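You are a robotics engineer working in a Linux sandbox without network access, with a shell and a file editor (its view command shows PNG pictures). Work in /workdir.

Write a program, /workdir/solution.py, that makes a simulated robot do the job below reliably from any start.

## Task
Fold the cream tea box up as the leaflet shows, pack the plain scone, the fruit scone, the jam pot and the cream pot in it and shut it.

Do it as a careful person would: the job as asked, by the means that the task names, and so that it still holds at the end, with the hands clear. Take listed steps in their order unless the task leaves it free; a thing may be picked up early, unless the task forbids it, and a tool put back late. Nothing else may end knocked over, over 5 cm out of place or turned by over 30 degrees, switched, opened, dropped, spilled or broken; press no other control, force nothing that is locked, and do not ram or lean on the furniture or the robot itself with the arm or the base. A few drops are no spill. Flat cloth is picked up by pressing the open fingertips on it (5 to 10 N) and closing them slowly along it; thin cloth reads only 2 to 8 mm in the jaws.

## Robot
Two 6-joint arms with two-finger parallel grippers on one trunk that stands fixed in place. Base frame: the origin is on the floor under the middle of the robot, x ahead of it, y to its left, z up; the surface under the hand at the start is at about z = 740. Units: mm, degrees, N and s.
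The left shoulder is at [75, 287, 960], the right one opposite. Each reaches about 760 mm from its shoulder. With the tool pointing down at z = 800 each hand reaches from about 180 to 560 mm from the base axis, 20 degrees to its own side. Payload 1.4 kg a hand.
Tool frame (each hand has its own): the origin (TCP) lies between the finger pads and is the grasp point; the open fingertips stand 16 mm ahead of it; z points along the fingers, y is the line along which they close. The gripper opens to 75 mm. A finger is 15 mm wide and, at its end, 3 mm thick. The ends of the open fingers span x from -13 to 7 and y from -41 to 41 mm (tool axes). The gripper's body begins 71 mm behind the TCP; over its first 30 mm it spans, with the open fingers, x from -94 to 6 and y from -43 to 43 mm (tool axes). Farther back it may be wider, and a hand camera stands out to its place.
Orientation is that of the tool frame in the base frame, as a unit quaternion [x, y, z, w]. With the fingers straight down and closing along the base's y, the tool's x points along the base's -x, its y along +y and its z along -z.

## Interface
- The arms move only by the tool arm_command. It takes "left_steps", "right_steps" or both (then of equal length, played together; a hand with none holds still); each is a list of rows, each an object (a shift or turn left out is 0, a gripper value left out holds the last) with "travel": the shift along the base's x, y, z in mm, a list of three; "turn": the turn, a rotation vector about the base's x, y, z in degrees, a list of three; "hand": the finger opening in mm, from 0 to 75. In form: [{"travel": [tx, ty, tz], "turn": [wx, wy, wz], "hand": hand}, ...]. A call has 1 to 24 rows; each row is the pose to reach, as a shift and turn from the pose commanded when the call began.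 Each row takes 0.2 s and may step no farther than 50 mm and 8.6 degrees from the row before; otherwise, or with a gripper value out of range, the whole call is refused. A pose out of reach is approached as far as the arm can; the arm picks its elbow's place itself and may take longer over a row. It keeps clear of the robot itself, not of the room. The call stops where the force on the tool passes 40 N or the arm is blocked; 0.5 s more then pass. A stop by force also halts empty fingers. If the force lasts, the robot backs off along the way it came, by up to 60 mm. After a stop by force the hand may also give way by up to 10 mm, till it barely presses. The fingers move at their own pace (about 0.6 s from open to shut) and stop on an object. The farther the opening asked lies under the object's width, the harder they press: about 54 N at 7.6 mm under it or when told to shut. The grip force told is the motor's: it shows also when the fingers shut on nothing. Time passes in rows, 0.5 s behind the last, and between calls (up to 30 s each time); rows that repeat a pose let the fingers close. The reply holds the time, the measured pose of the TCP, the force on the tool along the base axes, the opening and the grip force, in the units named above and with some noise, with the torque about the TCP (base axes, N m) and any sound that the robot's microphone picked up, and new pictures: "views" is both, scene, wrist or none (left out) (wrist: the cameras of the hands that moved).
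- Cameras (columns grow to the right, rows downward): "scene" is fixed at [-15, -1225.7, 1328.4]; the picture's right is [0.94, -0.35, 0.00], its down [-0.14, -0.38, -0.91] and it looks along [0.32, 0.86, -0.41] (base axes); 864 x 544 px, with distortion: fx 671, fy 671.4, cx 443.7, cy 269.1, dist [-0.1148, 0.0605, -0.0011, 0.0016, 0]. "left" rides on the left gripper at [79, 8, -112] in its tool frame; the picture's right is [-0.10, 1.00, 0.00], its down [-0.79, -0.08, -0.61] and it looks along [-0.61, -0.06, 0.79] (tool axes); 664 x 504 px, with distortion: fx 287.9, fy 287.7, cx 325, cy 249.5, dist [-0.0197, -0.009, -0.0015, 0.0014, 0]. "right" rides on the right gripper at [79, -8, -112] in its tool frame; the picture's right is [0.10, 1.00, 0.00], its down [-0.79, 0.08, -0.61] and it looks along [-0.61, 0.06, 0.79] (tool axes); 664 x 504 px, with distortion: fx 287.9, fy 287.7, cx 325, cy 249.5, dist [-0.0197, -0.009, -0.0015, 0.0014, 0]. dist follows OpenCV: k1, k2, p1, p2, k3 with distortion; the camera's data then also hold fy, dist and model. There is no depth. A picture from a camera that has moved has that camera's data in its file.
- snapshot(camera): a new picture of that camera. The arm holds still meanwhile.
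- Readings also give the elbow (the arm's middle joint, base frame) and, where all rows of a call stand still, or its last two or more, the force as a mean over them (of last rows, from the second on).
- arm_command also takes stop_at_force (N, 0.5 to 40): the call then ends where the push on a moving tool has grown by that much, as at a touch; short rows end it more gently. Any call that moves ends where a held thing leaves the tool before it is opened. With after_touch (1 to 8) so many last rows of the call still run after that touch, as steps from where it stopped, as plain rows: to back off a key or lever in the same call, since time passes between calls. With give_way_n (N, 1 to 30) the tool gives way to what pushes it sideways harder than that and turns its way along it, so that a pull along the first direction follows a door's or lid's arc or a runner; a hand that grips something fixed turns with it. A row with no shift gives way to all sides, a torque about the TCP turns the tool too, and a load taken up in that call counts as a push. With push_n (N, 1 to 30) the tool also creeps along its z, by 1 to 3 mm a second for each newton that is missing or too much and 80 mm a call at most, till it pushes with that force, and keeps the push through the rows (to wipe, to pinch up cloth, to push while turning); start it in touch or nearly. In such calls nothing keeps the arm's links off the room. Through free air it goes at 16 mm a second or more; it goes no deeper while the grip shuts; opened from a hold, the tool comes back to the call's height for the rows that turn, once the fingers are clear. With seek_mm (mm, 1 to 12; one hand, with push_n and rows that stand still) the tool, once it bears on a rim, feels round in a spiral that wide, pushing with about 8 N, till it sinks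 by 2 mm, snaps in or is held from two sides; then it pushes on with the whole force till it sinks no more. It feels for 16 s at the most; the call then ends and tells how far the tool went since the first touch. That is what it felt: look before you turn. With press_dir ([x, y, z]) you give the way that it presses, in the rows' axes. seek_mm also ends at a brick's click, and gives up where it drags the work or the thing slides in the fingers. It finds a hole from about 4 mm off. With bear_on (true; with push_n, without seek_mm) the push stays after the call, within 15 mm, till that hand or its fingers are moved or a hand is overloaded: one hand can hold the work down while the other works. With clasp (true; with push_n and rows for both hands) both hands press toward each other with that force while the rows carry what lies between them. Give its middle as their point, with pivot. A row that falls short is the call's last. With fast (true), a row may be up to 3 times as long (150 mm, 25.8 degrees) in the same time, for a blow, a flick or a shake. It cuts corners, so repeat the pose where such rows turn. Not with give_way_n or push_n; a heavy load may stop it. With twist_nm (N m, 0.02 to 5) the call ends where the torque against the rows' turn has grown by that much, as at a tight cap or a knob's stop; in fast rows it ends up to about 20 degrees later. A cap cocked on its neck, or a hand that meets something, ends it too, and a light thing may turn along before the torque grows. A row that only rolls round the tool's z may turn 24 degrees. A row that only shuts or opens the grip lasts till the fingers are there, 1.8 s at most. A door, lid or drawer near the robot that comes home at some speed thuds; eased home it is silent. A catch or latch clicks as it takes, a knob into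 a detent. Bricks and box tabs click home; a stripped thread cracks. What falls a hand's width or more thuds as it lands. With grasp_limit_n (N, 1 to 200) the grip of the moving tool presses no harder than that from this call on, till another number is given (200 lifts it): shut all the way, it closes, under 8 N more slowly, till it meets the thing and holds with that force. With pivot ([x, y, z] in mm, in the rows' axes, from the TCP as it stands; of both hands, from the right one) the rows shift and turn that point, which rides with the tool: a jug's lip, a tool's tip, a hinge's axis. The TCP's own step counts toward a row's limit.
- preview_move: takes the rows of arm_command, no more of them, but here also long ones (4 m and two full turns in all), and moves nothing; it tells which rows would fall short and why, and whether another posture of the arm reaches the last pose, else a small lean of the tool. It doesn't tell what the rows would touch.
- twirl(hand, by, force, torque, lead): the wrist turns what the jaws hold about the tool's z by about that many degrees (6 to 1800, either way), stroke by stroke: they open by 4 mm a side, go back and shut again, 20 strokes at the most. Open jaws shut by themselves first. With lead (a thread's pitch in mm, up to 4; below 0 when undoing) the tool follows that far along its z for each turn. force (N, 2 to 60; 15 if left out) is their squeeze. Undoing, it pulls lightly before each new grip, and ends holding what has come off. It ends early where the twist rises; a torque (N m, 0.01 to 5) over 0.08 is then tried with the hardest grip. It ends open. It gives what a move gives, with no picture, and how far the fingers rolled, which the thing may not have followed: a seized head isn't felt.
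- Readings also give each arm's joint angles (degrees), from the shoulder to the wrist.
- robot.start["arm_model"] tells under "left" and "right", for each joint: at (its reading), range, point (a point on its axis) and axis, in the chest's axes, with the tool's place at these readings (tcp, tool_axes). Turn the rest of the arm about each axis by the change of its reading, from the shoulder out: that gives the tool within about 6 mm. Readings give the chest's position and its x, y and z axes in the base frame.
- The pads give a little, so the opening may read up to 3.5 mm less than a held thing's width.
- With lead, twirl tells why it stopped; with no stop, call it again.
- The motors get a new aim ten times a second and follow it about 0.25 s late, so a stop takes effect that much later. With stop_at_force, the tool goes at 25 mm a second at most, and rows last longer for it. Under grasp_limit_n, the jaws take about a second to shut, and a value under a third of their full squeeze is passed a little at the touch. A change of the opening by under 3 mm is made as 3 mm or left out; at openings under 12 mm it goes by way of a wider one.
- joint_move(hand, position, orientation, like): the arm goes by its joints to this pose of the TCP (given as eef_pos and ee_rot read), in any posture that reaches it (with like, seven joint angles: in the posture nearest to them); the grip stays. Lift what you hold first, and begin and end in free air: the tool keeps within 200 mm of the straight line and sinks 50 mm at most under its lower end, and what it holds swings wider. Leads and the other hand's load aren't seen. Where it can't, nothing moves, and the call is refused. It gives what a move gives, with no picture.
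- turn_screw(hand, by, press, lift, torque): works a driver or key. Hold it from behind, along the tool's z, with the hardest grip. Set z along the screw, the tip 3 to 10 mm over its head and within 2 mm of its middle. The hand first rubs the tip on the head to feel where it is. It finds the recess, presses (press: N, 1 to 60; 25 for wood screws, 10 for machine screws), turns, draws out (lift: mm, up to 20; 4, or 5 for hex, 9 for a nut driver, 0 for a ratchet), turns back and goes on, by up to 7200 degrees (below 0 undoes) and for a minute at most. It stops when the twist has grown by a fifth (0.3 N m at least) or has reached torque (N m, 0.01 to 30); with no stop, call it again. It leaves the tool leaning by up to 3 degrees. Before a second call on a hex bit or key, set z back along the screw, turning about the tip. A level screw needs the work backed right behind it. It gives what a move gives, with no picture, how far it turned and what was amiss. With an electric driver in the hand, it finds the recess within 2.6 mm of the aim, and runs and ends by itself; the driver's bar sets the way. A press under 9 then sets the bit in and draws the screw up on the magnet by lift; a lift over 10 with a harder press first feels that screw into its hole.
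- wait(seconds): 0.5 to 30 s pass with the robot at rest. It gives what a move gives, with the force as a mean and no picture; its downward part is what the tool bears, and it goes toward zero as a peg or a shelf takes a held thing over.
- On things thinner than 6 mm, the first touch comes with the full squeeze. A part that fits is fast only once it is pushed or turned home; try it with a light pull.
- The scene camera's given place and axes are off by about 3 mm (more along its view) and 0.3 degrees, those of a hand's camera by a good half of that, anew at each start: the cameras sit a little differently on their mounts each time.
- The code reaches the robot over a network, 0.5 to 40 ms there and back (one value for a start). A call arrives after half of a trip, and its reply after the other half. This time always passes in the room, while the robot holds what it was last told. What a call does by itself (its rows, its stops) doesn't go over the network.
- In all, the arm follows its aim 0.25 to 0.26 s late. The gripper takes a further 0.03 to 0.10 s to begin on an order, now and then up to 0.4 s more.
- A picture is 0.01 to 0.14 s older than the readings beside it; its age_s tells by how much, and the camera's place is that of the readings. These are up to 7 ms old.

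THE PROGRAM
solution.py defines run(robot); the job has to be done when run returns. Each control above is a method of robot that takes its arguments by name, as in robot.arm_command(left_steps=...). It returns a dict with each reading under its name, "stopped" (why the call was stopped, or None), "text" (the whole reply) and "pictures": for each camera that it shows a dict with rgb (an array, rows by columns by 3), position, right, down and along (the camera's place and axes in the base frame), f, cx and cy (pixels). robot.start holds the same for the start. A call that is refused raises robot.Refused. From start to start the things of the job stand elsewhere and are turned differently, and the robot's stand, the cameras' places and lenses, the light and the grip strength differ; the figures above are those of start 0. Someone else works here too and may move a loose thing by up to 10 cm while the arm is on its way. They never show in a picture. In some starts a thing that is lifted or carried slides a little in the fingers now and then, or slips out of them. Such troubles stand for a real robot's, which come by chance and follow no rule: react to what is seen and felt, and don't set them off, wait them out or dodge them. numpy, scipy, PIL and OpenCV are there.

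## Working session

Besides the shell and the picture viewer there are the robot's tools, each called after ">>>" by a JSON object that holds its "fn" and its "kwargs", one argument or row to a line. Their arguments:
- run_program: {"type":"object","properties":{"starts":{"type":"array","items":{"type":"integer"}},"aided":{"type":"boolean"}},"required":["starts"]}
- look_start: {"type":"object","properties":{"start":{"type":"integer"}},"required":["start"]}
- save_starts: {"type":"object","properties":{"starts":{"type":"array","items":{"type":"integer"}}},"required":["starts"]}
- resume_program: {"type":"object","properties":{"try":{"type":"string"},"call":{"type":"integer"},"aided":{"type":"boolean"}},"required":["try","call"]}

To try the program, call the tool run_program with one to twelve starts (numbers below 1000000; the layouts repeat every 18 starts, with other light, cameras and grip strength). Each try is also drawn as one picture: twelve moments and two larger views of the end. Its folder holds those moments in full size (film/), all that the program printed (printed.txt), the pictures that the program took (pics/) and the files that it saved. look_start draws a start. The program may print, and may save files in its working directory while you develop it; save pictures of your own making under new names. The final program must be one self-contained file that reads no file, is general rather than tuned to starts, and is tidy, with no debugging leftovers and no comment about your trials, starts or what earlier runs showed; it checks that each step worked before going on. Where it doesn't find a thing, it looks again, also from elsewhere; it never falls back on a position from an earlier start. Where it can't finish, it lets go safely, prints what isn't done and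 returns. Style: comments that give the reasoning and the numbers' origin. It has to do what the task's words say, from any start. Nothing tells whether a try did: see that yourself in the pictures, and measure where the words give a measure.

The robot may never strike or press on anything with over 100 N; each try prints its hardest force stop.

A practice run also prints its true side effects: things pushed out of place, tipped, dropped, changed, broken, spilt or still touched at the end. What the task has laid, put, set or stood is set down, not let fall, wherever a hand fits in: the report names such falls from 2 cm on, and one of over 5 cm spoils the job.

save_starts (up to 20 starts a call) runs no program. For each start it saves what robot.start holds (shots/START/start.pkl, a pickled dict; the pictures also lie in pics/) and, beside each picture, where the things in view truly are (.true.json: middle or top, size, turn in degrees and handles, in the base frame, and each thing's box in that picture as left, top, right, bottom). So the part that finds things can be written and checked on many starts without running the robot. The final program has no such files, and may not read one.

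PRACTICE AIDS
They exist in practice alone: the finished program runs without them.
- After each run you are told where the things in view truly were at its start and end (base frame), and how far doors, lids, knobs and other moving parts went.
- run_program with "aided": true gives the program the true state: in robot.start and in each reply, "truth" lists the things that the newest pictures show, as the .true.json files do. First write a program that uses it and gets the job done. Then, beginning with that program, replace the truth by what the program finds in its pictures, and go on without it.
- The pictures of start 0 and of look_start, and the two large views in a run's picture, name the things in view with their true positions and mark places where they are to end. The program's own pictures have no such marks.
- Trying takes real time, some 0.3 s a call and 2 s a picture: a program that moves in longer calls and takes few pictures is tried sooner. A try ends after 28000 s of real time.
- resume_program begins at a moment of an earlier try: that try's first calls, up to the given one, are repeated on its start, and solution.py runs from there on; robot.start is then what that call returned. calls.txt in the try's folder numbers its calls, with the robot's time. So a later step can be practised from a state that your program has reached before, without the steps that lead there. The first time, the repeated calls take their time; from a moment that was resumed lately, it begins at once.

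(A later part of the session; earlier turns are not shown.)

```bash
cd /workdir; ls; wc -l src/*.py
```

```text
__pycache__
au.py
coll.py
dev.py
dev2.py
dv.py
ed.py
ev.py
fc.py
fe.py
feas.py
gap.py
kin.py
lays.py
lg.py
lk.py
m1.py
m2.py
mock.py
ops.py
oracle.py
pe.py
pics
pv.py
rm.py
runs
safe1.py
safe2.py
sc.sh
sheet.py
shots
sl.py
sl2.py
solution.py
src
src_094
src_102
src_107
src_117
src_118
src_124
src_126
src_135
src_137
src_142
src_144
st.py
start0
stub.sh
t1.py
t2.py
tl.sh
tray.py
tw.py
vd.py
vis.py
x1.py
x2.py
x3.py
   352 src/a_core.py
   541 src/b_sight.py
   615 src/c_fold.py
   199 src/d_pack.py
   231 src/e_job.py
  1938 total
```

```bash
cd /workdir; cat src/d_pack.py
```

```text
# ---------------------------------------------------------------- packing

class Packer(Folder):
    """Finds the food and sets it into the box. An item's place is the middle of its foot, in the base frame."""

    TRAY = 5        # height of a tray's floor
    GRIP = 21       # height of the grasp point over an item's foot, which leaves the fingertips 3 mm off the floor
    CARRY = 62      # height of a carried item's foot, 16 mm over the walls

    def __init__(self, robot):
        super().__init__(robot)
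        self.packed = {}    # where each item stands, in the frame of the box

    def headroom(self, start, end):
        """The height at which a fingertip clears the card on the straight way between two places."""
        card, way = self.box.at(self.outline()), np.linspace(start, end, 20)
        near = np.linalg.norm(card[:, None, :2] - way[:, :2], axis=2).min(1) < 75
        return max(self.SAFE, card[near, 2].max(initial=0) + 22)

    def go(self, hand, pose):
        self.travel({hand: pose}, **{hand: self.headroom(self.arms[hand].pose.p, pose.p)})

    def park(self, hand):
        """Take a hand out of the other's way, to where it looks at the box."""
        if SIGN[hand] * self.arms[hand].pose.p[1] < 280:
            self.go(hand, Pose((330, 290 * SIGN[hand], TABLE + 235), turn(Z, -15 * SIGN[hand]) @ DOWN, 75))

    def glimpse(self, name, view):
        """The item's place in a view (None if it doesn't show), and how well it matches."""
        height = FOOD[name].height
        taken = [self.box.at(spot) for other, spot in self.packed.items() if other != name]
        top, match = view.food(name, TABLE + CARD + height, taken)
        around = view.project(top + [40 * vec(*cos_sin(a), 0) - height * Z for a in range(0, 360, 15)])
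        floor = TABLE + (self.TRAY if np.mean(view.sample(view.tint, around) > 2.1) > 0.2 else
                         CARD if np.abs(self.box.local(top)[:2]).max() < 84 else 0)
        return view.ground(view.project(top), floor + height) - height * Z if match > 0.45 else None, match

    def find(self, name):
        """Look the item's side of the table over, from near to far, then the box, then the other side."""
        sightings = []
        for hand in FOOD[name].hand, OTHER[FOOD[name].hand]:
            self.park(OTHER[hand])
            for x, y, lean in (330, 390, 15), (370, 380, 30), (300, 330, 0), (320, 150, 5):
                place = vec(x, y * SIGN[hand], TABLE + 235)
                self.go(hand, Pose(place, self.facing(hand, place, lean), 75))
                sightings.append(self.glimpse(name, self.view(hand)))
                # The other kind of scone matches by 0.8 at the most.
                if sightings[-1][1] > (0.85 if 'scone' in name else 0.6):
                    break
            foot = max(sightings, key=lambda sighting: sighting[1])[0]
            if foot is not None:
                return foot
        raise Trouble(f'the {name} is not to be seen')

    def carriage(self, name, start, R):
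        """Poses that take an item from just over its place to just over its spot, where the tool has the axes R."""
        end = self.place(FOOD[name].hand, vec(*FOOD[name].spot, self.CARRY + self.GRIP), R, np.zeros(3))
        way = [Pose((*start.p[:2], end.p[2]), start.R), end]
        high = self.headroom(start.p, end.p)
        if high > self.SAFE + 13:
            # The item stays low until it is behind the raised lid. It crosses that 35 mm higher than a fingertip
            # would, for it may slide until it hangs 30 mm under them.
            rear = self.outline()[:, 1].min()
            way[1:1] = [Pose(self.box.at((0, rear + y, z - TABLE)), end.R)
                        for y, z in ((-70, end.p[2]), (-70, high + 35), (85, high + 35))]
        return way

    def cramped(self, foot, R):
        """Whether open fingers with these axes would come down on a wall or on something that is packed."""
        tips = self.box.local([foot + k * 40 * R[:, 1] for k in (-1, 1)])[:, :2]
        return any(abs(np.abs(tip).max() - 84) < 11 or
                   any(np.linalg.norm(tip - spot[:2]) < 32 for spot in self.packed.values()) for tip in tips)

    def choices(self, name, foot):
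        """Tool axes for taking the item and for setting it down, with one lean, that keep the whole way in reach."""
        hand = FOOD[name].hand
        arm, height = self.arms[hand], {hand: self.headroom(self.arms[hand].pose.p, foot)}
        # Near the shoulder a leaning hand meets the body, and far out an upright one falls short.
        best = np.interp(self.span(hand, foot), (250, 450), (3, 24))
        leans = sorted((0, 7, 15, 24, 32, 40), key=lambda lean: abs(lean - best))
        # In the box the jaws close across the diagonal, or, under the lid, nearly along the sides.
        yaws = (-35, -55) if hand == 'left' else (10, 25)
        swings = sorted((0, 40, -40, 80, -80), key=lambda swing: self.cramped(foot, self.facing(hand, foot, 0, swing)))
        for swing, yaw, lean in itertools.product(swings, yaws, leans):
            taking, putting = self.facing(hand, foot, lean, swing), turn(Z, yaw) @ stance(hand, Y, 0, lean)
            way = [Pose(foot + (self.GRIP + z) * Z, taking) for z in (65, 0)]
            # A closer look may put the item somewhat nearer to the robot.
            way += [way[1].shifted(15 * unit(arm.points[0] * (1, 1, 0) - foot * (1, 1, 0)))]
            way += self.carriage(name, way[0], putting)
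            way.append(way[-1].shifted(-self.CARRY * Z))
            if min(arm.solve(pose)[1] for pose in way) > 7 and self.route({hand: way}, height):
                yield taking, putting

    def aim_at(self, name, foot, failures):
        """Bring the open jaws down over the item, looking on the way, for it may be moved meanwhile."""
        hand = FOOD[name].hand
        for _ in range(4):
            # After each failure the hand tries another way of standing.
            choices = list(itertools.islice(self.choices(name, foot), failures + 1))
            if not choices:
                raise Trouble(f'the {name} is out of reach')
            taking, putting = choices[-1]
            for height in 65, 38:
                pose = Pose(foot + (self.GRIP + height) * Z, taking, 75)
                self.go(hand, pose) if height > 50 else self.move({hand: pose}, rest=2)
                expected, foot = foot, self.glimpse(name, self.view(hand))[0]
                if foot is None:
                    raise Trouble(f'the {name} has gone')
                if np.linalg.norm(foot - expected) > 25:
                    break
            else:
                return Pose(foot + self.GRIP * Z, taking), putting
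        raise Trouble(f'the {name} does not stay put')

    def take(self, name):
        """Close the jaws on the item; gives its width. At a light squeeze they may still move after the call."""
        arm = self.arms[FOOD[name].hand]
        self.grip(arm.hand, 0, FOOD[name].squeeze)
        for _ in range(5):
            width = arm.width
            self.wait(0.7)
            if abs(arm.width - width) < 0.6:
                break
        return arm.width

    def holds(self, name):
        """Whether the jaws, which go on closing when empty, stand at about the item's width."""
        return FOOD[name].radius < self.arms[FOOD[name].hand].width < 56

    def bear(self, name, poses, **options):
        """Move the hand that holds the item, and see that it still does."""
        self.move({FOOD[name].hand: poses}, carrying=True, **options)
        if not self.holds(name):
            raise Trouble(f'the {name} is not in the hand')

    def slid(self, name, view, width):
        """How far the item has slid down in the jaws, which took it at that width, by where its top shows."""
        arm, eye = self.arms[FOOD[name].hand], view.camera.p
        # Lower down it looks smaller, so it is sought at two depths.
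        for depth in 0, 18:
            top = arm.pose.p + (FOOD[name].height - self.GRIP - depth) * Z
            seen, match = view.food(name, top[2], near=top)
            # It slides straight down, so its top lies where the line of sight passes under the grasp point.
            ray = seen - eye
            shift = eye + ray * ((top - eye)[:2] @ ray[:2]) / (ray[:2] @ ray[:2]) - top
            if match > 0.3 and np.linalg.norm(shift[:2]) < 8 and abs(shift[2]) < 11:
                return max(0, depth + 1 - shift[2])
        # A scone narrows toward its top, and the jaws follow.
        return 12 if arm.width < width - 1.5 else 0

    def set_down(self, name, pose, width):
        """Set an item down with the tool at a pose, or as much higher as the item has slid."""
        hand = FOOD[name].hand
        self.bear(name, pose.shifted(30 * Z), step=14, rest=1)
        pose = pose.shifted(self.slid(name, self.view(hand), width) * Z)
        self.move({hand: pose.shifted(2 * Z)}, step=5, rest=2)
        self.grip(hand, width + 12)
        self.move({hand: [pose.shifted(35 * Z), pose.shifted(65 * Z).opened(75)]}, step=15, rest=2)

    def carry(self, name, foot, failures):
        """Take the item to its spot in the box. If that fails with the item in hand, it is put back."""
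        hand = FOOD[name].hand
        self.park(OTHER[hand])
        grasp, putting = self.aim_at(name, foot, failures)
        self.move({hand: [grasp.shifted(34 * Z), grasp]}, step=8, rest=1)
        width = self.take(name)
        way = self.carriage(name, grasp, putting)
        try:
            self.bear(name, way[0], step=12, rest=1)
            drop = self.slid(name, self.view(hand), width)
            if drop > 14 and failures < 2:
                raise Trouble(f'the {name} has slid to the fingertips')
            self.bear(name, [pose.shifted(drop * Z) for pose in way[:2]], step=28, twist=6)
            for pose in way[2:]:
                self.bear(name, pose.shifted(drop * Z), step=28, twist=6)
            self.wait(0.5)
            view = self.glance()[hand]
            end, drop = self.carriage(name, grasp, putting)[-1], self.slid(name, view, width)
            self.bear(name, [way[-1].shifted(drop * Z), end.shifted(drop * Z)])
            self.set_down(name, end.shifted((CARD - self.CARRY) * Z), width)
        except (Trouble, self.robot.Refused):
            self.put_back(name, way, grasp, width)
            raise

    def put_back(self, name, way, grasp, width):
        """Return an item that is still in the hand by the way it came; failing that, lower it until it touches."""
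        hand, arm = FOOD[name].hand, self.arms[FOOD[name].hand]
        for _ in range(3):
            with contextlib.suppress(Trouble, self.robot.Refused):
                if self.holds(name):
                    back = min(range(len(way)), key=lambda i: np.linalg.norm(way[i].p - arm.pose.p))
                    self.bear(name, way[back::-1], step=20)
                    self.set_down(name, grasp, width)
        if self.holds(name):
            with contextlib.suppress(Trouble):
                self.bear(name, Pose((*arm.pose.p[:2], TABLE + self.GRIP), arm.pose.R), step=5, stop_at_force=6)
        self.grip(hand, min(75, arm.width + 14))
```

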